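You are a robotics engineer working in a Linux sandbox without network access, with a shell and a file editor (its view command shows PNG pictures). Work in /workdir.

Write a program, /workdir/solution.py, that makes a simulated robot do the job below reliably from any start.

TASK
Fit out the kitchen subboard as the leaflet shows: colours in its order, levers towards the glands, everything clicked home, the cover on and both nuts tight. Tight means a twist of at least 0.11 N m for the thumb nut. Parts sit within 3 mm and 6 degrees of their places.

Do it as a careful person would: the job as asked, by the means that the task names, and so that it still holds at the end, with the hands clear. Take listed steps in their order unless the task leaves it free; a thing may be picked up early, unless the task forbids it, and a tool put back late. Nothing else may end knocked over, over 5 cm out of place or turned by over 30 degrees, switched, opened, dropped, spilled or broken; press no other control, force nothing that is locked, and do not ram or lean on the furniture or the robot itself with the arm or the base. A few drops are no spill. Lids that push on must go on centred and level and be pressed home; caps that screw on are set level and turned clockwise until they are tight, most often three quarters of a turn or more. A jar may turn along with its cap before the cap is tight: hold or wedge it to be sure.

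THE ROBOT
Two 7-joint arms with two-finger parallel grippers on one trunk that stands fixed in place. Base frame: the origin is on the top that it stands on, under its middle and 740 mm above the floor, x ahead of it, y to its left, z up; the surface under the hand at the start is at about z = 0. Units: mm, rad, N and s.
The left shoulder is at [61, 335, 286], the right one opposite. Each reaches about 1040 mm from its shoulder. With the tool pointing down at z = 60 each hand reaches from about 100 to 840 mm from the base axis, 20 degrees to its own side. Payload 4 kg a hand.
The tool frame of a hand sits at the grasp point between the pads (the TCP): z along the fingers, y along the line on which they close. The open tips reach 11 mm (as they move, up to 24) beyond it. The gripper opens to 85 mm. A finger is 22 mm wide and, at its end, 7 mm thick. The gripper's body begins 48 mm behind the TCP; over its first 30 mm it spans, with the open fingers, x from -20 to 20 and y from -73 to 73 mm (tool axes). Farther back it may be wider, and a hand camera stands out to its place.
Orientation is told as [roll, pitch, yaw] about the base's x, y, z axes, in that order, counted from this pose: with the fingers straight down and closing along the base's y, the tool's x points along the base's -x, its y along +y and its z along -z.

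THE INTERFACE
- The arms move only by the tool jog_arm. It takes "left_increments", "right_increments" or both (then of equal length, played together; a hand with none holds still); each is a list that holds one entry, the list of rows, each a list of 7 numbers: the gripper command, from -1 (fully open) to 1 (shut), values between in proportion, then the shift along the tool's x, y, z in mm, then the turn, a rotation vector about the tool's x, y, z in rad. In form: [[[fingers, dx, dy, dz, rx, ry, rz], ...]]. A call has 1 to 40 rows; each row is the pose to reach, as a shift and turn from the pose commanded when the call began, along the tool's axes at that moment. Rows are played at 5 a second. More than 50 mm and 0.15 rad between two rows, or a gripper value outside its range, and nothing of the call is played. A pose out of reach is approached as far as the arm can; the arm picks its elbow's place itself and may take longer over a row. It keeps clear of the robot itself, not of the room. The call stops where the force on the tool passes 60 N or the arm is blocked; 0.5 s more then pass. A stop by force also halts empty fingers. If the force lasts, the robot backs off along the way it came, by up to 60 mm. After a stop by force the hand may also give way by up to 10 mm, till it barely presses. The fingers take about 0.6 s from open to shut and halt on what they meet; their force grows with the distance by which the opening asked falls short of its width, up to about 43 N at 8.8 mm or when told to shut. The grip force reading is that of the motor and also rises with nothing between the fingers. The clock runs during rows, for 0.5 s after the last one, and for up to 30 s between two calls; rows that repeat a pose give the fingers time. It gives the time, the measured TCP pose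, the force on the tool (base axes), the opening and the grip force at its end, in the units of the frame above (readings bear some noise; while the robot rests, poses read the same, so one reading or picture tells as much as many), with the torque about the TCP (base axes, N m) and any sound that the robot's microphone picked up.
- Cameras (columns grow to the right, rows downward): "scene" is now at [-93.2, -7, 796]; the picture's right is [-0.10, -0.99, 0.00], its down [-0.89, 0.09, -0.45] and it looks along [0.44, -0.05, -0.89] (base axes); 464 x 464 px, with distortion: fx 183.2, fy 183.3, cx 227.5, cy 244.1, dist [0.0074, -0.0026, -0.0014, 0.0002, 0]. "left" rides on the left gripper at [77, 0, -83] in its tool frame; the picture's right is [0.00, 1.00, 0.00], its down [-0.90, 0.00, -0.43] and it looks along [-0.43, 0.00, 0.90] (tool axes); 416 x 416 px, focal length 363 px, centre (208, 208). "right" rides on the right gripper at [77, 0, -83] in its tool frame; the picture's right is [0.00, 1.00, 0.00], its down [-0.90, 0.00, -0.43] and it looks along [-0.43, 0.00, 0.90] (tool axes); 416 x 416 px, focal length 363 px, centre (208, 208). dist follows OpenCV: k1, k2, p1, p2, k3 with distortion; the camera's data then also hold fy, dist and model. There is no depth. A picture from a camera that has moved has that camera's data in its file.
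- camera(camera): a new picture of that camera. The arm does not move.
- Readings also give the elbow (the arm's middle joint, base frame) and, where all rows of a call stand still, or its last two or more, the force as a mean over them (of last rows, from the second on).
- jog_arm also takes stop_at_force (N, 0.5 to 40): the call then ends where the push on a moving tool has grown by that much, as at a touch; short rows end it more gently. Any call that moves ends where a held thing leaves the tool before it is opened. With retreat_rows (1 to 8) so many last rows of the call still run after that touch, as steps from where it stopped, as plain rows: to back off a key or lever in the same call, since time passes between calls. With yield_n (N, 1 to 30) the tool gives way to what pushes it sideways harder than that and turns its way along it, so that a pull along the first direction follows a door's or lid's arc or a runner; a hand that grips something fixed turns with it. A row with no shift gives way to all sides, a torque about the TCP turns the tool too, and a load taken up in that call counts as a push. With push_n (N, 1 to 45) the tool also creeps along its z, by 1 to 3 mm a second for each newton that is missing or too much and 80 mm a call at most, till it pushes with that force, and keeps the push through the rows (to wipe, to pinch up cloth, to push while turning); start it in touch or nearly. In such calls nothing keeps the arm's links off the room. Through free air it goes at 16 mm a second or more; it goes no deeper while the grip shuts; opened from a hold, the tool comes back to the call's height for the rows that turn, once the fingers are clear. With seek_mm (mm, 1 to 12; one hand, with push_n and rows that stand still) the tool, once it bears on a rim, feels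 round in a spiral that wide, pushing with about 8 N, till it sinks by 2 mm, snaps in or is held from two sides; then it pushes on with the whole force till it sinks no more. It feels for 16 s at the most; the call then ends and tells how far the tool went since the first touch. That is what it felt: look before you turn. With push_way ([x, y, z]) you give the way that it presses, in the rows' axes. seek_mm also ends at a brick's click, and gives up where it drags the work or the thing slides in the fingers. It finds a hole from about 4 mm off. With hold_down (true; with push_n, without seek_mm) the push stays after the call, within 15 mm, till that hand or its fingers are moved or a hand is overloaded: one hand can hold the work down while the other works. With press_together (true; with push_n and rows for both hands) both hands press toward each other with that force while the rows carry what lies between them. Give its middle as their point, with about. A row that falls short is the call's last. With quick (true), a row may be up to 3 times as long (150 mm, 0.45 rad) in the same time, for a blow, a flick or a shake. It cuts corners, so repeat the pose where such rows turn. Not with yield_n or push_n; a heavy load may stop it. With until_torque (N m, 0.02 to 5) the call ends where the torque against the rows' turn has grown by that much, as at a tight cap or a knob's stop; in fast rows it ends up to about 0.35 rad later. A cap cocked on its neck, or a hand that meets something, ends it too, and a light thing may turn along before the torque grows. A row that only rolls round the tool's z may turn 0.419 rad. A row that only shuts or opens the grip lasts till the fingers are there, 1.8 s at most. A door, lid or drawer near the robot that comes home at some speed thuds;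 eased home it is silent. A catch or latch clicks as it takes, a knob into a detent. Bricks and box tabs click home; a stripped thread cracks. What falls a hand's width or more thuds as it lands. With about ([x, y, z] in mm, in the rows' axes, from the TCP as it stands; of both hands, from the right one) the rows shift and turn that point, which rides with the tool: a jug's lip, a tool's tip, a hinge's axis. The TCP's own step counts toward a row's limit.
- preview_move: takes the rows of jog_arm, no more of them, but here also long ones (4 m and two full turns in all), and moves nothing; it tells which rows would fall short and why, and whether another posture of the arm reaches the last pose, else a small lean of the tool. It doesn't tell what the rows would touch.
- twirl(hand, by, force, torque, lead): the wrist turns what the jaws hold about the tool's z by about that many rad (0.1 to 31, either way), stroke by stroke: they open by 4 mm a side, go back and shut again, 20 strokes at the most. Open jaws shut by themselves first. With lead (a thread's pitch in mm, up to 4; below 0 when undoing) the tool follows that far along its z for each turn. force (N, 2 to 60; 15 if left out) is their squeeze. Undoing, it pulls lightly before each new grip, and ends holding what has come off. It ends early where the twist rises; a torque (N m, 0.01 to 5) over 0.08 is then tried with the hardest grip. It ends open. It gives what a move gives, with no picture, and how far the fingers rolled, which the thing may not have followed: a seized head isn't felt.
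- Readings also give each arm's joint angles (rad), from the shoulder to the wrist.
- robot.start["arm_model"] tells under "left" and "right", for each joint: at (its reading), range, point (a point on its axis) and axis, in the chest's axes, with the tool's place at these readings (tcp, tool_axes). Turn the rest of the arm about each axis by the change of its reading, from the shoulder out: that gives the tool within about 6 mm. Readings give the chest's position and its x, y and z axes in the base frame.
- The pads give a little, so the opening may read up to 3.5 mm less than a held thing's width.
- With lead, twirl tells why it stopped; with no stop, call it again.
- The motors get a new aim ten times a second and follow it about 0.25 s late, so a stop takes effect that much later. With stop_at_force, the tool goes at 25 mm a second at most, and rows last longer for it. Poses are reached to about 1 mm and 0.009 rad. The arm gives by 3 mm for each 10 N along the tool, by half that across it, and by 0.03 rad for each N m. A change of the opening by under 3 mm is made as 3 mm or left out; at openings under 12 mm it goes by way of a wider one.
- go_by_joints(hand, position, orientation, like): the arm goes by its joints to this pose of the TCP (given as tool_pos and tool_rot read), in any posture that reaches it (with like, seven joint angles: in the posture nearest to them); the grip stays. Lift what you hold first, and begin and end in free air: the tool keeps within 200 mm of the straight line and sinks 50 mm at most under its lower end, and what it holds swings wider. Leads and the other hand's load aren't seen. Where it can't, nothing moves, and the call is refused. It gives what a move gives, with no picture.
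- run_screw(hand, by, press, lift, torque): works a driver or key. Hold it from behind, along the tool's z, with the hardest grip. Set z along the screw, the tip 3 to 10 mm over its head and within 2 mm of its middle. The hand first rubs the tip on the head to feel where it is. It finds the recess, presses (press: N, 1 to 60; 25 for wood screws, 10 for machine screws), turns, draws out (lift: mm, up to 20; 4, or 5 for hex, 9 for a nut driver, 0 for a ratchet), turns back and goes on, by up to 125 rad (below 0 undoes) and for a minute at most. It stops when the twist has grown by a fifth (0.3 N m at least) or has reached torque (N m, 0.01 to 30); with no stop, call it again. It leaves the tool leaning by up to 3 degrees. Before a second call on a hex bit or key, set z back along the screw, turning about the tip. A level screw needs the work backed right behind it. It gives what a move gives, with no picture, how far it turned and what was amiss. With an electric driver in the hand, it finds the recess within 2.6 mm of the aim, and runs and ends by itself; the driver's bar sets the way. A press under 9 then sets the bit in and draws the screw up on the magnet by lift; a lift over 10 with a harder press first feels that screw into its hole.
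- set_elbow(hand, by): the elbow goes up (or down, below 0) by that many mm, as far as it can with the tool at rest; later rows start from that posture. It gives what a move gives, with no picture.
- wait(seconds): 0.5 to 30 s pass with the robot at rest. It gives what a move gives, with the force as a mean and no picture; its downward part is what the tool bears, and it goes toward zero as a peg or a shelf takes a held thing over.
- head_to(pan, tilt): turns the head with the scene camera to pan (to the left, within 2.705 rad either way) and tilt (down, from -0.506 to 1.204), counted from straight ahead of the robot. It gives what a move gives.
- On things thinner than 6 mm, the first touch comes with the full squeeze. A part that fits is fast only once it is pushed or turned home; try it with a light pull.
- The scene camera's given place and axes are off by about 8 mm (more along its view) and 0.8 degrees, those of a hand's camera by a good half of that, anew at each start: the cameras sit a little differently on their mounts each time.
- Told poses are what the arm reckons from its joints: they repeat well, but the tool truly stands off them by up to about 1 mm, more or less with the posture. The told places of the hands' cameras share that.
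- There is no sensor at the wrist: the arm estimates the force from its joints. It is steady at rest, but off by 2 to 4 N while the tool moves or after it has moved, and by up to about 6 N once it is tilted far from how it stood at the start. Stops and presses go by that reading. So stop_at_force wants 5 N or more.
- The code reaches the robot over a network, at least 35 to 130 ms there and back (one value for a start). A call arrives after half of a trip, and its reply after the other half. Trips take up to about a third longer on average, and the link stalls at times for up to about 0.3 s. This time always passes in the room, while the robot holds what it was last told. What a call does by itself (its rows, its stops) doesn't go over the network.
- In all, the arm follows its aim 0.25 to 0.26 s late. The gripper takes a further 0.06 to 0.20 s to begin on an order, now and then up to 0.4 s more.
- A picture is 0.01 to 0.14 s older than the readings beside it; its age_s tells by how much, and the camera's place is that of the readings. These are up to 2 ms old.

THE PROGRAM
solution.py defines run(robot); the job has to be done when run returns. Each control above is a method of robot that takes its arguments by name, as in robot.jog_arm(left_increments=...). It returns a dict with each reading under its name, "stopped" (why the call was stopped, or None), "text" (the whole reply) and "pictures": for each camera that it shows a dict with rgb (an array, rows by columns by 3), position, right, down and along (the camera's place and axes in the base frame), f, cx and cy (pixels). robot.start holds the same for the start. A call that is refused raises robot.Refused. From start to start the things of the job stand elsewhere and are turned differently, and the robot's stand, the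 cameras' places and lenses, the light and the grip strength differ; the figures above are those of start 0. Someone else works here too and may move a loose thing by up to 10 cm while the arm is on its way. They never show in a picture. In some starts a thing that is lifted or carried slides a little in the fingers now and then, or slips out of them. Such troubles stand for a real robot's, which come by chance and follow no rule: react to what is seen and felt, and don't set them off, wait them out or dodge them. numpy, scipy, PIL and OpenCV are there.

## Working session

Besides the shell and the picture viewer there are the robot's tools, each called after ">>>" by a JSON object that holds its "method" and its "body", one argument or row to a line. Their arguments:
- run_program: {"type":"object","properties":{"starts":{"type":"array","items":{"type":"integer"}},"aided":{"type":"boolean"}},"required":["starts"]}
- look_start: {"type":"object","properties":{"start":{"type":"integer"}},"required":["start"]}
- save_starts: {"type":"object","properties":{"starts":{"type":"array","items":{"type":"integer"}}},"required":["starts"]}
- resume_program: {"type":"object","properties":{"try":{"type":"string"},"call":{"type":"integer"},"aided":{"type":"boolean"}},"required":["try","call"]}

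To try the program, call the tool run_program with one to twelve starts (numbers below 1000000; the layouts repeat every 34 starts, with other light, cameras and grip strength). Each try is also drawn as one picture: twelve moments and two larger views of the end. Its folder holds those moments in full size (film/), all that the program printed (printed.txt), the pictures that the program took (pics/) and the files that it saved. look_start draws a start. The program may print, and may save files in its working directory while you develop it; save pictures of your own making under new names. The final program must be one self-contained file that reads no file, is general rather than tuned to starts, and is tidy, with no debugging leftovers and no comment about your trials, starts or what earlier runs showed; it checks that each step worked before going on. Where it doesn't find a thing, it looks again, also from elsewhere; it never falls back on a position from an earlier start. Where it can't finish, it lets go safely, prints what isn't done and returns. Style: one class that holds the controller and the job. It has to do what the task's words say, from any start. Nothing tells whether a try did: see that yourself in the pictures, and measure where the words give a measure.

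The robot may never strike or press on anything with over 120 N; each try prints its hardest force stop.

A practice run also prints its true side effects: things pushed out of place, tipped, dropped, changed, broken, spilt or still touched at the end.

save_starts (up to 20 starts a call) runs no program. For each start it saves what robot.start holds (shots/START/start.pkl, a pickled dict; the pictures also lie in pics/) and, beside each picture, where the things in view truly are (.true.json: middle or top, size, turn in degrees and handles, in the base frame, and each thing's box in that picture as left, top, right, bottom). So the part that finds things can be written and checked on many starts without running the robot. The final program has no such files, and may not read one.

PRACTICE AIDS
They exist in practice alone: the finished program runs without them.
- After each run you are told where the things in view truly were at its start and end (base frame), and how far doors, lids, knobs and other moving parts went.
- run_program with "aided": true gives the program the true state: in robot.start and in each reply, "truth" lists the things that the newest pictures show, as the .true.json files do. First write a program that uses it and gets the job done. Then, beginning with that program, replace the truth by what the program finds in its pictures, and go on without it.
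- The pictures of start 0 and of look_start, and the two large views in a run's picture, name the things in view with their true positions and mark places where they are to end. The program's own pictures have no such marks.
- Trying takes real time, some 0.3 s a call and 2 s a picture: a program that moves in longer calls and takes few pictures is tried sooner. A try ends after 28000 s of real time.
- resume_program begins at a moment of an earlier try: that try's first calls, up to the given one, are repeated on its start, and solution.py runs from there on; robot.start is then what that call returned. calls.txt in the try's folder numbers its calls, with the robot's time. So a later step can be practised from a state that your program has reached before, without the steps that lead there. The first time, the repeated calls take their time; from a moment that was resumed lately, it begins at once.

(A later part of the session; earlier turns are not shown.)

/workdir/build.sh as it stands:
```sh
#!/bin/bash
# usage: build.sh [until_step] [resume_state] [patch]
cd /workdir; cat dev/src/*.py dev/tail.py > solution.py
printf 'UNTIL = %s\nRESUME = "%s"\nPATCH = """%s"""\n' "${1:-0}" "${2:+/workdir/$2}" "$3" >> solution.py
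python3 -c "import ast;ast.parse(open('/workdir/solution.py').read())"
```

```bash
cd /workdir; sed -n 520,742p dev/src/50_job.py
```

```text
            costs += 50 * np.exp(-(np.linalg.norm(rays - rays[best], axis=1) / 0.35) ** 2)
            yield choices[best]

    def look_round(self, middle, loose, count, distances=(220, 290, 380)):
        """Views of a point from several sides, each taken when it is asked for."""
        choices = self.close_views(middle, loose, self.arms, count, distances)
        return (view for choice in choices if (view := self.look_from(*choice)))

    def inspect(self, thing):
        """Makes sure what a thing is and how it lies. One that hides its colour is taken for a missing one."""
        views = list(self.look_round(middle_of(thing), self.others(thing), 2))
        for count in range(len(views)):
            self.take_stock(views[:count + 1], thing if count == len(views) - 1 else None)
        for other in self.loose:
            if other is thing or overlap(other, thing):
                tints = (step.tint for step in self.missing() if step.shape is other.shape)
                other.tint, other.inspected = other.tint or next(tints, None), True
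        self.glimpses = [other for other in self.glimpses if math.dist(middle_of(other), middle_of(thing)) > 40]

    def odd_place(self, views, hunted):
        """Where some views most plainly show something on the table that isn't on the map, if anywhere."""
        across, ahead = np.arange(-660, 661, 10), np.arange(-380, 441, 10)
        points, world = moved(self.enclosure.pose, grid(across, ahead, [0])), grown(self.body(self.loose), 4)
        free = self.on_free_table(points) & (cdist(points, np.reshape(hunted, (-1, 3))) > 110).all(1)
        odd, counts = np.zeros(len(points)), np.ones(len(points))
        for view in views:
            seen = free & in_sight(view, points, world)
            odd += seen * (1 - looked_up(view.chances[TABLE], projected(view, points)))
            counts += seen
        odd = cv2.GaussianBlur((odd / counts).reshape(len(across), -1), (0, 0), 1.0)
        return points[odd.argmax()] if odd.max() > 0.3 else None

    def slip_place(self, places, number):
        """Where to hunt in one of several tries: near each of some places in turn, a little towards the enclosure."""
        place = places[-1 - number % len(places)] + self.random.normal(0, 20 * number, 3)
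        inward = (self.enclosure.pose[:3, 3] - place) * (1, 1, 0)
        return place + inward * 70 / max(np.linalg.norm(inward), 140)

    def hunt(self, place):
        """Looks closely round a place for missing parts that lie askew, on or in other things.

        Those that are plain to see go on the map. Returns the best guesses for the others.
        """
        middle = place * (1, 1, 0) + 45 * Z
        distances = (400, 470) if any(step.shape is COVER for step in self.missing()) else (280, 350)
        views, guesses = list(self.look_round(middle, self.loose, 5, distances)), []
        for count in range(len(views)):
            self.take_stock(views[:count + 1])
        self.loose = [thing for thing in self.loose
                      if is_sure(thing) and not is_refuted(views, thing, self.body(self.others(thing)))]
        for step in sorted(self.missing(), key=lambda step: -step.shape.radius)[:3 * (len(views) > 2)]:
            for stray in strays_in(views, middle, step, joined([self.body(self.loose), TABLE_TOP])):
                if stray.inspected or all(math.dist(middle_of(stray), spot) > 20 for spot in self.empty_places):
                    (self.loose if stray.inspected else guesses).append(stray)
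                    break
        return [stray for stray in guesses if stray.score > 0.12]

    def search(self):
        """Finds parts that have slipped or been moved: on the open table if they are there, else by hunting."""
        places = [self.enclosure.pose[:3, 3]] + self.last_slip + self.last_seen
        views, guesses, odd_places = [], [], []
        self.glimpses, self.unseen = [], np.ones(len(self.cells))
        for turn, count in enumerate((3, 6, 6, 6, 10, 10, 10)):
            self.explore(count, views, self.last_seen or places)
            for stray in sorted(guesses, key=lambda stray: -stray.score) if turn > 1 else ():
                taken = any(other.stray and overlap(stray, other) for other in self.loose)
                if not taken and name_of(stray) in map(name_of, self.missing()):
                    stray.inspected = True
                    self.loose = [thing for thing in self.loose if is_sure(thing)] + [stray]
            if not self.missing() or turn == 6:
                break
            if len(odd_places) <= turn / 2 and (place := self.odd_place(views, odd_places)) is not None:
                odd_places.append(place)
            else:
                place = self.slip_place(places, turn - len(odd_places))
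            guesses += self.hunt(place)
        self.last_seen = []

    def measure(self, arm):
        """Finds how a hand holds its load; after the first time, by how it looked then. Returns the view."""
        view, held = self.picture(arm), arm.held
        fingers = placed(view.tool, hand_model(round(held.width)).fingers)
        world, frame = joined([grown(fingers, 0.7), self.body(self.loose)]), view.tool @ held.pose
        close = Record(**vars(view) | {"robot": NO_ROBOT})
        if held.looks:
            frame = found_in_fingers(close, held.looks, frame, world)
        else:
            frame = fitted([close], held.shape, frame, (1.5, 1, 0.6), HELD_FAST, world, view.tool[:3, [2, 0, 1]])
            held.looks = photographed(close, held.shape, frame, world)
        held.pose = inverse(view.tool) @ frame
        return view

    def enclosure_in(self, view, things):
        """The enclosure's pose as a close view shows it, which cancels the arm's own small errors."""
        world = grown(joined(bodies_of(self.seated + things)), 1.5)
        return fitted([view], ENCLOSURE, self.enclosure.pose, (1.5, 1, 0.6), NEARLY_KNOWN, world)

    # ---- planning

    def efforts(self, arm, frames, grasps, tilt_cost):
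        """The cost of each grasp of a thing at each of some poses, which all have the same side up."""
        tilts = tilts_over_table(frames[0], grasps)
        usable = np.nonzero(np.isfinite(tilts))[0]
        result = np.full((len(frames), len(tilts)), np.inf)
        if len(usable):
            tools = (frames[:, None] @ grasps.poses[usable]).reshape(-1, 4, 4)
            ease = postures(arm.hand, tools)[1]
            costs = np.where(ease > 0, 8 * np.exp(-abs(ease) / 15), np.inf)
            for tool in arm.setbacks:
                costs += 20 * np.exp(-((tools - tool)[:, :3] ** 2 @ (10, 10, 10, 1e-4)).sum(1))
            result[:, usable] = costs.reshape(len(frames), -1) + tilt_cost * tilts[usable] ** 2
        return result

    def transfer(self, scene, model, thing, arms, grasps, goals, goal_costs, step=None):
        """The best move that takes a thing, or what is in hand already, to one of some poses."""
        options = []
        for number, arm in enumerate(arms):
            taking = grasps.costs + (self.efforts(arm, thing.pose[None], grasps, 14)[0] if thing else 0)
            usable = np.nonzero(np.isfinite(taking))[0]
            putting = self.efforts(arm, goals, some_of(grasps, usable), 40 if step else 14)
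            totals = taking[usable] + goal_costs[:, None] + putting + 2 * arm.parked + 20 * arm.lens.dazzled
            goal, index = np.nonzero(np.isfinite(totals))
            options += zip(totals[goal, index].tolist(), [number] * len(goal), goal.tolist(), usable[index].tolist())

        @lru_cache(None)
        def way(number, goal, index):
            frame, seating = (thing.pose, None) if goal is None else (goals[goal], step)
            return access(arms[number].hand, scene, model, frame, grasps.poses[index], grasps.widths[index], seating)

        @lru_cache(None)
        def cramped(goal, index):
            frame = thing.pose if goal is None else goals[goal]
            return is_cramped(scene, frame @ grasps.poses[index], grasps.widths[index])

        @lru_cache(None)
        def snug(index):
            return is_snug(model, grasps.poses[index], grasps.widths[index])

        moves = []
        for cost, number, goal, index in sorted(options):
            if len(moves) > 7 or moves and cost > moves[0].cost or way.cache_info().misses > 3000:
                break
            if thing and cramped(None, index) or cramped(goal, index) or not arms[number].held and snug(index):
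                continue
            take = way(number, None, index) if thing else None
            if (take or not thing) and (put := way(number, goal, index)):
                moves.append(Record(arm=arms[number], thing=thing, grasp=grasps.poses[index], take=take, put=put,
                                    width=grasps.widths[index], step=step, rough=False,
                                    cost=cost + put.cost + (take.cost if take else 0)))
                moves.sort(key=lambda move: move.cost)
        return moves[0] if moves else None

    def to_seat(self, step, thing):
        """How far a loose thing is from the room that a step's part takes up in its seat."""
        part = Record(shape=step.shape, pose=self.enclosure.pose @ step.seat)
        return min(gaps(placed(one.pose, one.shape.body), moved(two.pose, two.shape.outline), 150).min()
                   for one, two in ((part, thing), (thing, part)))

    def seating(self, step, thing, arms, loose=()):
        """The best move that takes a thing, or one that is in hand, past others straight to a step's seat."""
        if any(self.to_seat(step, other) < 3 for other in loose):
            return None
        grasps = GRASPS[step.shape.name]
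        usable = tilts_over_table(step.seat, grasps) < (0.06 if step.shape is NUT else MOST_SEATING_TILT)
        if step.shape is NUT:
            usable &= np.linalg.norm(grasps.poses[:, :2, 3], axis=1) < 1.5
        seats = self.enclosure.pose @ step.seat @ np.array(step.shape.symmetries)
        scene = self.scene(list(loose))
        return self.transfer(scene, step.shape, thing, arms, some_of(grasps, usable), seats, np.zeros(len(seats)), step)

    def open_spots(self, model, thing, loose):
        """Places on the table with room for a thing among others, and costs for those that are tight or awkward."""
        spots = moved(self.enclosure.pose, grid(np.arange(-500, 501, 40), np.arange(-340, 261, 40), [0]))
        spots[:, 2] = RELEASE_HEIGHT
        world = joined([self.body(loose), self.tall_things()])
        room = np.min([gaps(world, spots + height * Z, 300) for height in (0, 25, 90)], 0) - model.radius
        spans = np.linalg.norm((spots[:, None] - list(SHOULDERS.values()))[..., :2], axis=2)
        costs = 20 * np.exp(-abs(room) / 25) + (((spans - 460) / 110) ** 2).sum(1)
        costs += np.maximum(240 - spots[:, 0], 0) / 6
        for place in self.spots_tried + ([middle_of(thing)] if thing else []):
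            costs += 15 * np.exp(-(np.linalg.norm(spots - place, axis=1) / 100) ** 2)
        return spots[room > 8], costs[room > 8]

    def onward_grasps(self, step, rest):
        """By which arms and grasps a part goes on from a resting pose: to its seat, or upright."""
        if rest[2, 2] > 0.9:
            moves = [self.seating(step, None, [arm]) for arm in self.arms]
            return [(move.arm, only(move.grasp, move.width, move.cost)) for move in moves if move]
        grasps = GRASPS[step.shape.name]
        tilts = [tilts_over_table(frame, grasps) for frame in (rest, pose(RELEASE_HEIGHT * Z))]
        costs = grasps.costs + 14 * np.square(tilts).sum(0)
        return [(arm, some_of(grasps, [costs.argmin()])) for arm in self.arms if np.isfinite(costs.min())]

    def staging(self, model, thing, arms, grasps, step=None, loose=None):
        """The best move that sets a thing down in the open: upright if it can, and handy for a step."""
        loose = self.others(thing) if loose is None else loose
        scene, (spots, spot_costs) = self.scene(loose), self.open_spots(model, thing, loose)
        for up in model.ups if len(spots) else ():
            rests = [turned(Z, k * math.tau / 12) @ resting(model, up) for k in range(12)]
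            frames = np.array([pose(spot) @ rest for spot in spots for rest in rests])
            lying, costs = pose(-RELEASE_HEIGHT * Z) @ frames, np.repeat(spot_costs, len(rests))
            onward = self.onward_grasps(step, rests[0]) if step else []
            options = [grasp.costs[0] + self.efforts(arm, lying, grasp, 14)[:, 0] for arm, grasp in onward]
            costs += np.min(options + [np.full(len(frames), 90)], 0)
            order = np.argsort(costs)
            handy = (k for k in order[:500] if not onward or any(
                np.isfinite(option[k]) and access(arm.hand, scene, model, lying[k], grasp.poses[0], grasp.widths[0])
                for (arm, grasp), option in zip(onward, options)))
            turns = np.array(model.symmetries[::max(model.folds // 2, 1)])[:1 if up[2] else 2]
            for some in list(itertools.islice(handy, 80)), order[:1600:11]:
                goals = (frames[some, None] @ turns).reshape(-1, 4, 4)
                if len(goals) and (move := self.transfer(scene, model, thing, arms, grasps, goals,
                                                         np.repeat(costs[some], len(turns)))):
                    return move
        return None

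    def dumping(self, model, frame, thing, arms, grasps):
        """The best move that lowers a thing to the open table just as it hangs, to lie as it will."""
        scene = self.scene(self.others(thing), rough=True)
        spots, costs = self.open_spots(model, thing, self.others(thing))
        free = (k for k in np.argsort(grasps.costs)
                if not (thing and is_cramped(scene, frame @ grasps.poses[k], grasps.widths[k] + 7.5)))
        grasps, best = some_of(grasps, list(itertools.islice(free, 400))), np.argsort(costs)[:10]
```

```bash
cd /workdir; cat dev/tail.py; sed -n 530,560p runs/034_start417/calls.txt | cut -c1-100 | tr '\n' ';'; cat runs/034_start417/printed.txt
```

```text
import pickle, time, traceback, os
STATICS = [ENCLOSURE, LEAFLET, *KINDS, *TEMPLATES]
class Pk(pickle.Pickler):
    def persistent_id(self, o):
        if isinstance(o, Record):
            for k, s in enumerate(STATICS):
                if o is s: return k
class Un(pickle.Unpickler):
    def persistent_load(self, k): return STATICS[k]
def r1(v, n=1): return np.round(np.array(v, float), n).tolist()
def told(t):
    m = middle_of(t); return f"{name_of(t)}@{r1(m)} yaw{math.degrees(math.atan2(t.pose[1,0],t.pose[0,0])):.0f} up{r1(t.pose[2,:3],0)} s{getattr(t,'score',0):.2f}"
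class Dbg(Fitter):
    n = 0; shots = 0; trouble = 0
    def say(self, *a):
        with open('log.txt', 'a') as f: print(*a, file=f)
    def call(self, control, **a):
        try: r = super().call(control, **a)
        except RuntimeError as e:
            self.say('   REFUSED', control, str(e.__cause__)[:300]); raise
        self.n += 1
        h = a.get('hand') or ('left' if 'left_increments' in a else 'right' if 'right_increments' in a else None)
        if h:
            o = {k: (r1(v) if isinstance(v, list) else v) for k, v in a.items() if 'incr' not in k and k not in ('hand', 'like', 'orientation', 'position', 'push_way')}
            if 'like' in a: o['dq'] = round(float(abs(np.array(a['like']) - r[h + '_joint angles']).max()), 2)
            rows = a.get(h + '_increments', [[]])[0]
            self.say(f"   {self.n} t{r['clock']:.0f} {h[0]} {control[:3]}", f"{len(rows)}r {r1(rows[-1][1:4])}" if rows else '', o or '', '->', r1(r[h + '_tool_pos']), 'F', r1(r[h + '_wrist_force'], 0), 'w', r[h + '_gripper_width'],
                     *[f"{k}={r[k]}" for k in ('stopped', 'heard', 'fingers rolled') if r.get(k)])
            if control == 'twirl': self.say('     ', r['text'][-200:].replace('\n', ' | '))
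            if 'seek_mm' in a: self.say('     ', r['text'][:300].replace('\n', ' | '))
        return r
    def picture(self, arm):
        v = super().picture(arm)
        d = {k: x for k, x in self.reading.items() if k not in ('text', 'arm_model')}
        d['mount'] = arm.mount; d['held'] = arm.held; d['loose'] = self.loose; d['seated'] = self.seated; d['enc'] = self.enclosure; d['leaf'] = self.leaflet
        with open(f'v{self.n:04d}.pkl', 'wb') as f: Pk(f).dump(d)
        self.say(f'   {self.n} picture', arm.hand); self.shots += 1
        return v
    def checkpoint(self):
        with open(f'state{self.n:04d}.pkl', 'wb') as f: Pk(f).dump({k: v for k, v in vars(self).items() if k not in ('robot', 't0')})
    def survey(self):
        if self.cells is None:
            super().survey()
            self.say('SURVEY', self.reading['clock'], 'pictures', self.shots, 'cpu', round(time.process_time()), 'enc', r1(self.enclosure.pose[:3, 3]), 'missing', [name_of(s) for s in self.missing()])
            for t in self.loose: self.say('  ', told(t))
    def calibrate(self, arm):
        v = super().calibrate(arm); d = inverse(NOMINAL_MOUNT) @ arm.mount
        self.say('CAL', arm.hand, len(v), 'enc', r1(self.enclosure.pose[:3, 3], 2), 'tilt', r1(np.degrees(self.enclosure.pose[2, :2]), 2), 'mount', r1(arm.mount[:3, 3] - NOMINAL_MOUNT[:3, 3], 2), r1(np.degrees(turn_of(d)), 2)); return v
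    def attempt(self, step):
        self.checkpoint()
        self.say(f'ATTEMPT call {self.n} step {20 - len(self.steps)} {name_of(step)} t{self.reading["clock"]:.0f} cpu {time.process_time():.0f}')
        if UNTIL and 20 - len(self.steps) > UNTIL: raise KeyboardInterrupt
        super().attempt(step)
    def pick(self, m):
        tl = lambda t: round(math.degrees(math.acos(min(1, -t[2, 2]))))
        self.say(' PICK', m.arm.hand, told(m.thing), f'w{m.width} tilt {tl(m.take.tool)}>{tl(m.put.tool)} cost {m.cost:.0f} open {m.take.opening}', 'SEAT' if m.step else 'ROUGH' if m.rough else f'to {r1(m.put.frame[:3,3],0)}')
        super().pick(m)
    def search(self):
        m = self.missing()
        if m: self.checkpoint(); self.say(f'SEARCH call {self.n}', [name_of(s) for s in m], r1(self.last_seen, 0))
        before = list(self.loose); n = self.shots; super().search()
        if m: self.say('FOUND', self.shots - n, 'views', [told(t) + ' STRAY' * t.stray for t in self.loose if not any(o.shape is t.shape and math.dist(middle_of(o), middle_of(t)) < 15 for o in before)], 'missing', [name_of(s) for s in self.missing()])
    def hunt(self, place):
        self.say('  hunt', r1(place, 0), f'cpu {time.process_time():.0f}'); g = super().hunt(place)
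        self.say('  hunted', [told(t) for t in self.loose if t.stray], 'weak', [told(t) for t in g], f'cpu {time.process_time():.0f}'); return g
    def inspect(self, thing):
        self.say('  inspect', told(thing)); super().inspect(thing)
    def verified(self, part, views):
        n = self.shots; ok = super().verified(part, views)
        if self.shots > n or not ok: self.say('VERIFY', self.n, name_of(part), ok, self.shots - n)
        return ok
    def take_stock(self, views, doubted=None):
        before = list(self.loose); super().take_stock(views, doubted)
        if self.cells is not None and len(views) == 1:
            for t in self.loose:
                near = [o for o in before if o.shape is t.shape and math.dist(middle_of(o), middle_of(t)) < 15]
                if not near: self.say('    new', told(t))
                elif near[0] is doubted: self.say('    again', told(t), 'shift', r1(middle_of(t) - middle_of(near[0])))
            for o in before:
                if not any(o.shape is t.shape and math.dist(middle_of(o), middle_of(t)) < 15 for t in self.loose): self.say('    lost', told(o))
    def measure(self, arm):
        before = arm.held.pose; v = super().measure(arm); h = arm.held
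        d = h.pose @ inverse(before)
        fr = v.tool @ h.pose; m = moved(fr, h.shape.middle)
        for t in self.reading.get('truth') or []:
            if math.dist(t['centre'], m) < 12: self.say('    truth-est (tool)', r1((np.array(t['centre']) - m) @ v.tool[:3, :3]), 'tilt', t['tilt'], 'est', round(math.degrees(math.acos(min(1, abs(fr[2, 2])))), 1))
        self.say('    measure shift', r1(moved(h.pose, h.shape.middle) - moved(before, h.shape.middle), 2), 'turn', r1(np.degrees(turn_of(d))), 'support', round(support(matched_edges(v, h.shape, v.tool @ h.pose, 2)), 2))
        return v
    def enclosure_in(self, view, things):
        e = super().enclosure_in(view, things); d = inverse(self.enclosure.pose) @ e
        self.say('    enclosure', r1(d[:3, 3], 2), r1(np.degrees(turn_of(d)), 2)); return e
    def height_over(self, arm, frame):
        h = super().height_over(arm, frame); d = inverse(frame) @ self.tool(arm.hand) @ arm.held.pose
        self.say('    over', r1(d[:3, 3], 2), r1(np.degrees(turn_of(d)))); return h
    def settle(self, arm, frame):
        self.goal = frame; super().settle(arm, frame); self.goal = None
    def follow(self, arm, poses, **o):
        g = getattr(self, 'goal', None)
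        if g is not None and arm.held: d = inverse(g) @ self.tool(arm.hand) @ arm.held.pose; self.say('    settle', r1(d[:3, 3]), r1(np.degrees(turn_of(d))))
        return super().follow(arm, poses, **o)
    def note(self, trouble):
        self.say('TROUBLE', trouble); self.trouble += 1
        if not isinstance(trouble, RuntimeError): self.say('  ' + ''.join(traceback.format_tb(trouble.__traceback__))); print('BUG', repr(trouble))
        self.here = getattr(self, 'here', []) + [len(self.steps)]
        if self.here.count(len(self.steps)) > 6: raise KeyboardInterrupt
class Drops(Dbg):
    dropped = ()
    def insert(self, move):
        s = int(os.getcwd().split('start')[-1]); k = 20 - len(self.steps); rng = np.random.default_rng([s, k])
        if k in self.dropped or rng.random() > (0.6 if move.step.shape in (COVER, NUT, BRACKET) else 0.27): return super().insert(move)
        self.dropped += (k,); arm = move.arm; held = arm.held
        for _ in range(40):
            goal = move.put.loaded[-1].copy(); goal[:2, 3] = (goal[:2, 3] + moved(self.enclosure.pose, (rng.uniform(-200, 200), rng.uniform(-200, 100), 0))[:2]) / 2
            goal = goal @ turned(Z, rng.uniform(-.6, .6)) @ pose(turn=np.r_[rng.uniform(-.15, .15, 2), 0]); goal[2, 3] += rng.uniform(5, 40)
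            if roomy(arm.hand, goal[None], self.around(arm))[0] and gaps(self.tall_things(), moved(goal, hand_model(85).sparse)).min() > 25: break
        self.travel(arm, goal); arm.held = None
        self.set_opening(arm, min(85, held.width + 12)); self.follow(arm, [pose(20 * Z) @ arm.aim]); self.say('DROP', self.n, name_of(held)); arm.held = held
        self.set_opening(arm, 0); self.say('NOT DROPPED'); super().insert(move)
class Flips(Dbg):
    def survey(self):
        super().survey()
        for model, chain in ((GLAND, (Y, -Z)), (GLAND, (Y, -Z)), (GLAND, (Y,)), (NUT, (X, -Z)), (NUT, (X, -Z))):
            try:
                things = [t for t in self.loose if t.shape is model and t.pose[2, 2] > .9 and is_sure(t)]; old = model.ups
                for up in chain:
                    model.ups = (up,); self.spots_tried = []
                    try: move = next(filter(None, (self.staging(model, t, self.arms, GRASPS[model.name]) for t in things)), None)
                    finally: model.ups = old
                    require(move, 'no flip'); self.say('FLIP', self.n); self.pick(move); self.put_down(move); things = self.loose[-1:]
            except TROUBLES as e: self.say('FLIP failed', e); self.recover()
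        self.loose = [t for t in self.loose if t.shape not in (GLAND, NUT)]
        self.steps = self.steps[2:6] + self.steps[-2:]; self.say('FLIPPED', self.n)
    def insert(self, move):
        if move.step.shape is not NUT: return super().insert(move)
        self.say('NUT READY'); self.recover(); self.steps.pop(0); self.loose[-1].tint = RED
def run(robot):
    t = time.time()
    if RESUME:
        cls = Drops if 'drops' in PATCH else Dbg; f = cls.__new__(cls); f.robot = robot
        vars(f).update(Un(open(RESUME, 'rb')).load()); f.reading.update(robot.start)
        exec(PATCH.replace('drops', ''))
    else: f = {'drops': Drops, 'flips': Flips}.get(PATCH, Dbg)(robot)
    try: f.run()
    except KeyboardInterrupt: pass
    except Exception: f.say(traceback.format_exc()); print(traceback.format_exc()[-500:])
    f.checkpoint()
    print('left', len(f.steps), 'troubles', f.trouble, 'calls', f.n, 'pictures', f.shots, 'real', round(time.time() - t), 'cpu', round(time.process_time()))
530 1158.5 s jog_arm;531 1158.6 s camera;532 1160.8 s jog_arm;533 1164.4 s go_by_joints;534 1164.5 s camera;535 1169.7 s jog_arm;536 1169.8 s camera;537 1171.5 s jog_arm;538 1172.7 s jog_arm;539 1175.1 s jog_arm;540 1176.1 s jog_arm;541 1177.7 s jog_arm;542 1179.0 s jog_arm;543 1180.4 s jog_arm;544 1180.5 s camera;545 1184.9 s go_by_joints;546 1185.0 s camera;547 1186.6 s jog_arm;548 1189.7 s jog_arm;549 1191.4 s jog_arm;550 1191.5 s camera;551 1193.6 s jog_arm;552 1197.8 s go_by_joints;553 1197.9 s camera;554 1203.1 s jog_arm;555 1203.2 s camera;556 1204.9 s jog_arm;557 1205.8 s jog_arm;558 1207.1 s jog_arm;559 1209.5 s jog_arm;560 1211.9 s jog_arm;Trying again: the blue bar slipped out.
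Trying again: the green breaker slipped out.
Trying again: the blue breaker slipped out.
Trying again: the yellow breaker slipped out.
Trying again: no yellow breaker was found.
Trying again: no yellow breaker was found.
Stopped: no yellow breaker was found. Not done: yellow breaker, end bracket, cover, thumb nut, thumb nut.
```

```bash
cd /workdir; export OMP_NUM_THREADS=1; ./build.sh 0 runs/035_start417/state0051.pkl "
f.seated = [Record(shape=s.shape, tint=s.tint, pose=f.enclosure.pose @ s.seat, step=s) for s in f.steps[:15]]
f.steps = f.steps[15:]
f.loose = [t for t in f.loose if t.shape in (COVER, BRACKET, NUT)]
f.catches = sum(p.step.force == CLICK_FORCE for p in f.seated)
hand = min(f.arms, key=f.width).hand
f.last_slip = [f.tool(hand)[:3, 3]]; f.last_seen = list(f.last_slip)
for a in f.arms: a.aim = f.tool(a.hand); a.parked = False; a.opening = 0 if a.hand == hand else 85
f.say('RESUMED', [name_of(s) for s in f.steps], [told(t) for t in f.loose], f.last_slip)
"; tail -12 solution.py
```

```text
UNTIL = 0
RESUME = "/workdir/runs/035_start417/state0051.pkl"
PATCH = """
f.seated = [Record(shape=s.shape, tint=s.tint, pose=f.enclosure.pose @ s.seat, step=s) for s in f.steps[:15]]
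f.steps = f.steps[15:]
f.loose = [t for t in f.loose if t.shape in (COVER, BRACKET, NUT)]
f.catches = sum(p.step.force == CLICK_FORCE for p in f.seated)
hand = min(f.arms, key=f.width).hand
f.last_slip = [f.tool(hand)[:3, 3]]; f.last_seen = list(f.last_slip)
for a in f.arms: a.aim = f.tool(a.hand); a.parked = False; a.opening = 0 if a.hand == hand else 85
f.say('RESUMED', [name_of(s) for s in f.steps], [told(t) for t in f.loose], f.last_slip)
"""
```

>>> {"method": "resume_program", "body": {
  "try": "034_start417",
  "call": 575,
  "aided": true
}}

```text
start 417: the program ran to its end; ended at 2113 s after 216 calls; force stops 0; side effects: none; picture: runs/036_start417/film.png
truly, at the start (base frame, mm): cable gland middle [435.0, -472.0, 10.0], turned -74.0 degrees; board cover middle [259.0, -718.0, 23.0], turned -140.0 degrees; red main switch middle [391.0, 160.0, 18.0], turned 53.0 degrees; black safety module middle [678.0, -11.0, 18.0], turned 87.0 degrees; green breaker middle [391.0, 14.0, 38.0], turned -78.0 degrees; green breaker middle [212.0, -46.0, 38.0], turned -97.0 degrees; blue breaker middle [345.0, -102.0, 38.0], turned -78.0 degrees; blue breaker middle [194.0, 52.0, 38.0], turned -96.0 degrees; blue breaker middle [368.0, -57.0, 38.0], turned -86.0 degrees; orange breaker middle [142.0, -150.0, 38.0], turned -88.0 degrees; yellow breaker middle [432.0, 65.0, 38.0], turned -97.0 degrees; yellow breaker middle [202.0, -3.0, 38.0], turned -92.0 degrees; end bracket middle [447.0, -197.0, 5.0], turned -18.0 degrees; blue neutral bar middle [533.0, -58.0, 7.0], turned -162.0 degrees; green earth bar middle [99.0, 78.0, 7.0], turned 149.0 degrees; thumb nut middle [147.0, -352.0, 8.0], turned -34.0 degrees
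truly, at the end (base frame, mm): cable gland middle [239.0, -279.0, 20.0], turned 90.0 degrees; cable gland middle [239.0, -237.0, 20.0], turned -90.0 degrees; cable gland middle [238.0, -321.0, 20.0], turned 90.0 degrees; cable gland middle [238.0, -363.0, 20.0], turned 90.0 degrees; board cover middle [327.0, -300.0, 53.0], turned -90.0 degrees; red main switch middle [327.0, -210.0, 45.0], turned -90.0 degrees; black safety module middle [327.0, -246.0, 45.0], turned -90.0 degrees; green breaker middle [327.0, -273.0, 45.0], turned -90.0 degrees; green breaker middle [327.0, -291.0, 45.0], turned -90.0 degrees; blue breaker middle [327.0, -309.0, 45.0], turned -90.0 degrees; blue breaker middle [327.0, -345.0, 45.0], turned -90.0 degrees; blue breaker middle [327.0, -327.0, 45.0], turned -90.0 degrees; orange breaker middle [327.0, -363.0, 45.0], turned -90.0 degrees; yellow breaker middle [327.0, -381.0, 45.0], turned -90.0 degrees; yellow breaker middle [327.0, -399.0, 45.0], turned -90.0 degrees; thumb nut middle [391.0, -416.0, 70.0], turned -109.0 degrees
left 0 troubles 1 calls 267 pictures 65 real 867 cpu 150
```

```bash
cd /workdir; grep -v '^   [0-9]\|^    [a-z]\|^      ' runs/036_start417/log.txt | cut -c1-260
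```

```text
RESUMED ['yellow breaker', 'end bracket', 'cover', 'thumb nut', 'thumb nut'] ['thumb nut@[146.8, -351.0, 7.8] yaw13 up[0.0, 0.0, 1.0] s0.60', 'thumb nut@[302.9, -493.3, 8.0] yaw-7 up[-0.0, 0.0, 1.0] s0.51', 'end bracket@[447.4, -196.3, 5.0] yaw96 up[1.0, 0.0, 
SEARCH call 51 ['yellow breaker'] [[261.0, -55.0, 179.0]]
  hunt [487.0, -150.0, 0.0] cpu 14
  hunted ['yellow breaker@[481.7, -169.3, 14.8] yaw178 up[-1.0, -0.0, 0.0] s0.46'] weak [] cpu 100
FOUND 8 views ['yellow breaker@[481.7, -169.3, 14.8] yaw178 up[-1.0, -0.0, 0.0] s0.46 STRAY'] missing []
ATTEMPT call 69 step 15 yellow breaker t1281 cpu 100
 PICK left yellow breaker@[481.7, -169.3, 14.8] yaw178 up[-1.0, -0.0, 0.0] s0.46 w45 tilt 42>38 cost 39 open 61 to [388.0, 40.0, 2.0]
SEARCH call 84 ['yellow breaker'] [[388.0, 40.0, 2.0]]
FOUND 1 views ['yellow breaker@[387.7, 40.0, 38.0] yaw-120 up[0.0, -0.0, 1.0] s0.59'] missing []
ATTEMPT call 87 step 15 yellow breaker t1356 cpu 105
 PICK right yellow breaker@[387.7, 40.0, 38.0] yaw-120 up[0.0, -0.0, 1.0] s0.59 w45 tilt 0>0 cost 13 open 61 SEAT
ATTEMPT call 113 step 16 end bracket t1410 cpu 109
 PICK right end bracket@[439.9, -204.4, 4.9] yaw-66 up[1.0, -0.0, -0.0] s0.61 w52 tilt 3>3 cost 35 open 68 to [379.0, 25.0, 7.0]
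ATTEMPT call 126 step 16 end bracket t1449 cpu 119
 PICK right end bracket@[387.6, 40.2, 5.0] yaw-120 up[1.0, 0.0, 0.0] s1.00 w52 tilt 30>60 cost 62 open 68 to [428.0, 200.0, 2.0]
ATTEMPT call 142 step 16 end bracket t1487 cpu 124
 PICK right end bracket@[427.7, 200.2, 17.0] yaw-60 up[0.0, 0.0, 1.0] s1.00 w52 tilt 3>3 cost 22 open 68 SEAT
VERIFY 168 end bracket True 1
ATTEMPT call 170 step 17 cover t1533 cpu 128
 PICK right cover@[259.3, -719.2, 22.8] yaw40 up[0.0, 0.0, 1.0] s0.51 w10 tilt 0>0 cost 5 open 26 SEAT
ATTEMPT call 190 step 18 thumb nut t1576 cpu 130
 PICK right thumb nut@[304.7, -489.2, 8.0] yaw-4 up[-0.0, 0.0, 1.0] s0.51 w25 tilt 3>3 cost 13 open 41 SEAT
ATTEMPT call 216 step 19 thumb nut t1810 cpu 134
 PICK left thumb nut@[148.7, -352.4, 7.8] yaw15 up[0.0, 0.0, 1.0] s0.60 w25 tilt 15>15 cost 27 open 41 to [388.0, 40.0, 2.0]
TROUBLE the thumb nut couldn't be taken as planned
ATTEMPT call 222 step 19 thumb nut t1831 cpu 140
 PICK left thumb nut@[146.0, -351.8, 7.8] yaw9 up[0.0, 0.0, 1.0] s0.60 w25 tilt 22>22 cost 31 open 41 to [388.0, 40.0, 2.0]
ATTEMPT call 235 step 19 thumb nut t1866 cpu 147
 PICK right thumb nut@[387.6, 40.2, 8.1] yaw-30 up[0.0, 0.0, 1.0] s1.00 w25 tilt 0>0 cost 11 open 41 SEAT
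```

View /workdir/runs/036_start417/film.png

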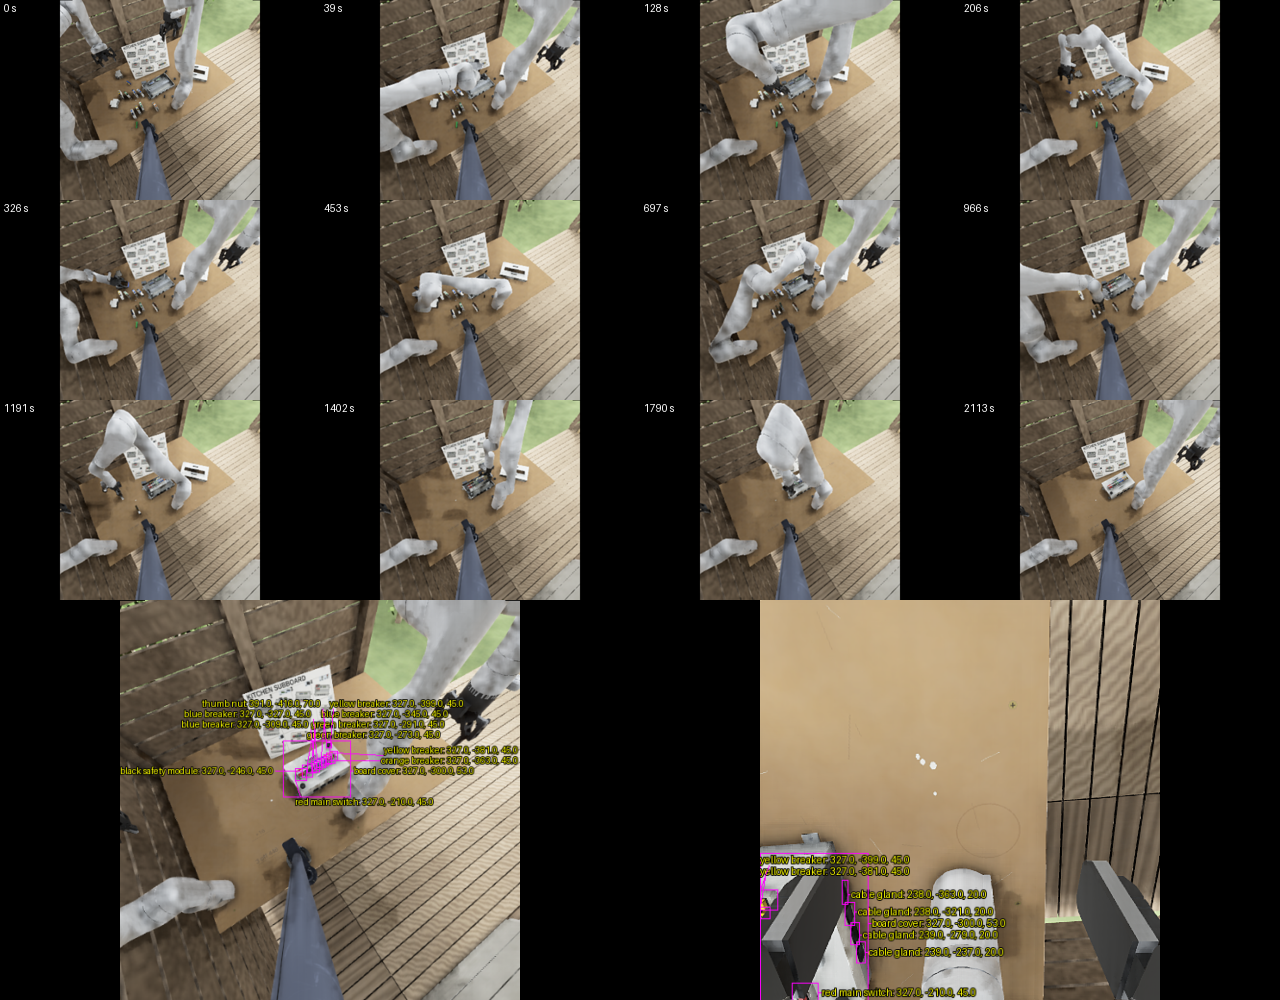

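```bash
cd /workdir; export OMP_NUM_THREADS=1; cp -r dev/src dev/src_bak9; cat dev/src/*.py > solution.py; awk 'length>120' solution.py | wc -l; python3 dev/unused.py; python3 -c "import solution"; grep -n "open(\|pickle\|truth\|imwrite" solution.py; cat dev/endcheck.py; cd dev; python3 endcheck.py 034 408 411 415 419 422 424 427
```

```text
0
unused global run
unused method __init__
2406 lines
exec(open('/workdir/dev/tidy.py').read())
run=int(sys.argv[1]); ims=[]
def flat(w,enc,z,x0,x1,y0,y1,k=1.6):
    xs,ys=np.arange(x0,x1,1/k),np.arange(y1,y0,-1/k)
    P=moved(enc,np.dstack([*np.meshgrid(xs,ys),np.full((len(ys),len(xs)),z)]))
    return cv2.remap((255*(w.rgb/255.)**.8).astype('uint8'),np.float32(projected(w,P)),None,cv2.INTER_CUBIC)
for s in map(int,sys.argv[2:]):
    m,e,l=tcal(run,s); enc=e['left']; L=tlist(run,s)
    g=np.mean([moved(enc@st.seat,GLAND.middle) for st in leaflet_steps() if st.shape is GLAND],0)
    d={}
    for n in L[::-1][:70]:
        w=tview(run,s,n,m); d[n]=np.linalg.norm(projected(w,g)-w.centre)
    pick=min(d,key=d.get); print(s,pick,round(d[pick]))
    last=cv2.resize(np.array(Image.open(sorted(glob.glob(f'/workdir/runs/{run:03d}_start{s}/film/*.png'))[-1]).convert('RGB')),(330,330),interpolation=cv2.INTER_AREA)
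    row=[cv2.resize(tview(run,s,n,m).rgb,(330,330),interpolation=cv2.INTER_AREA) for n in (pick,L[-1])]+[last]
    row=np.hstack(row); cv2.putText(row,f'{s}',(4,20),0,.7,(255,255,0),2); ims.append(row)
save(tiles(ims,2))
408 765 12
411 611 2
415 645 9
419 640 9
422 709 7
424 640 4
427 759 2
```

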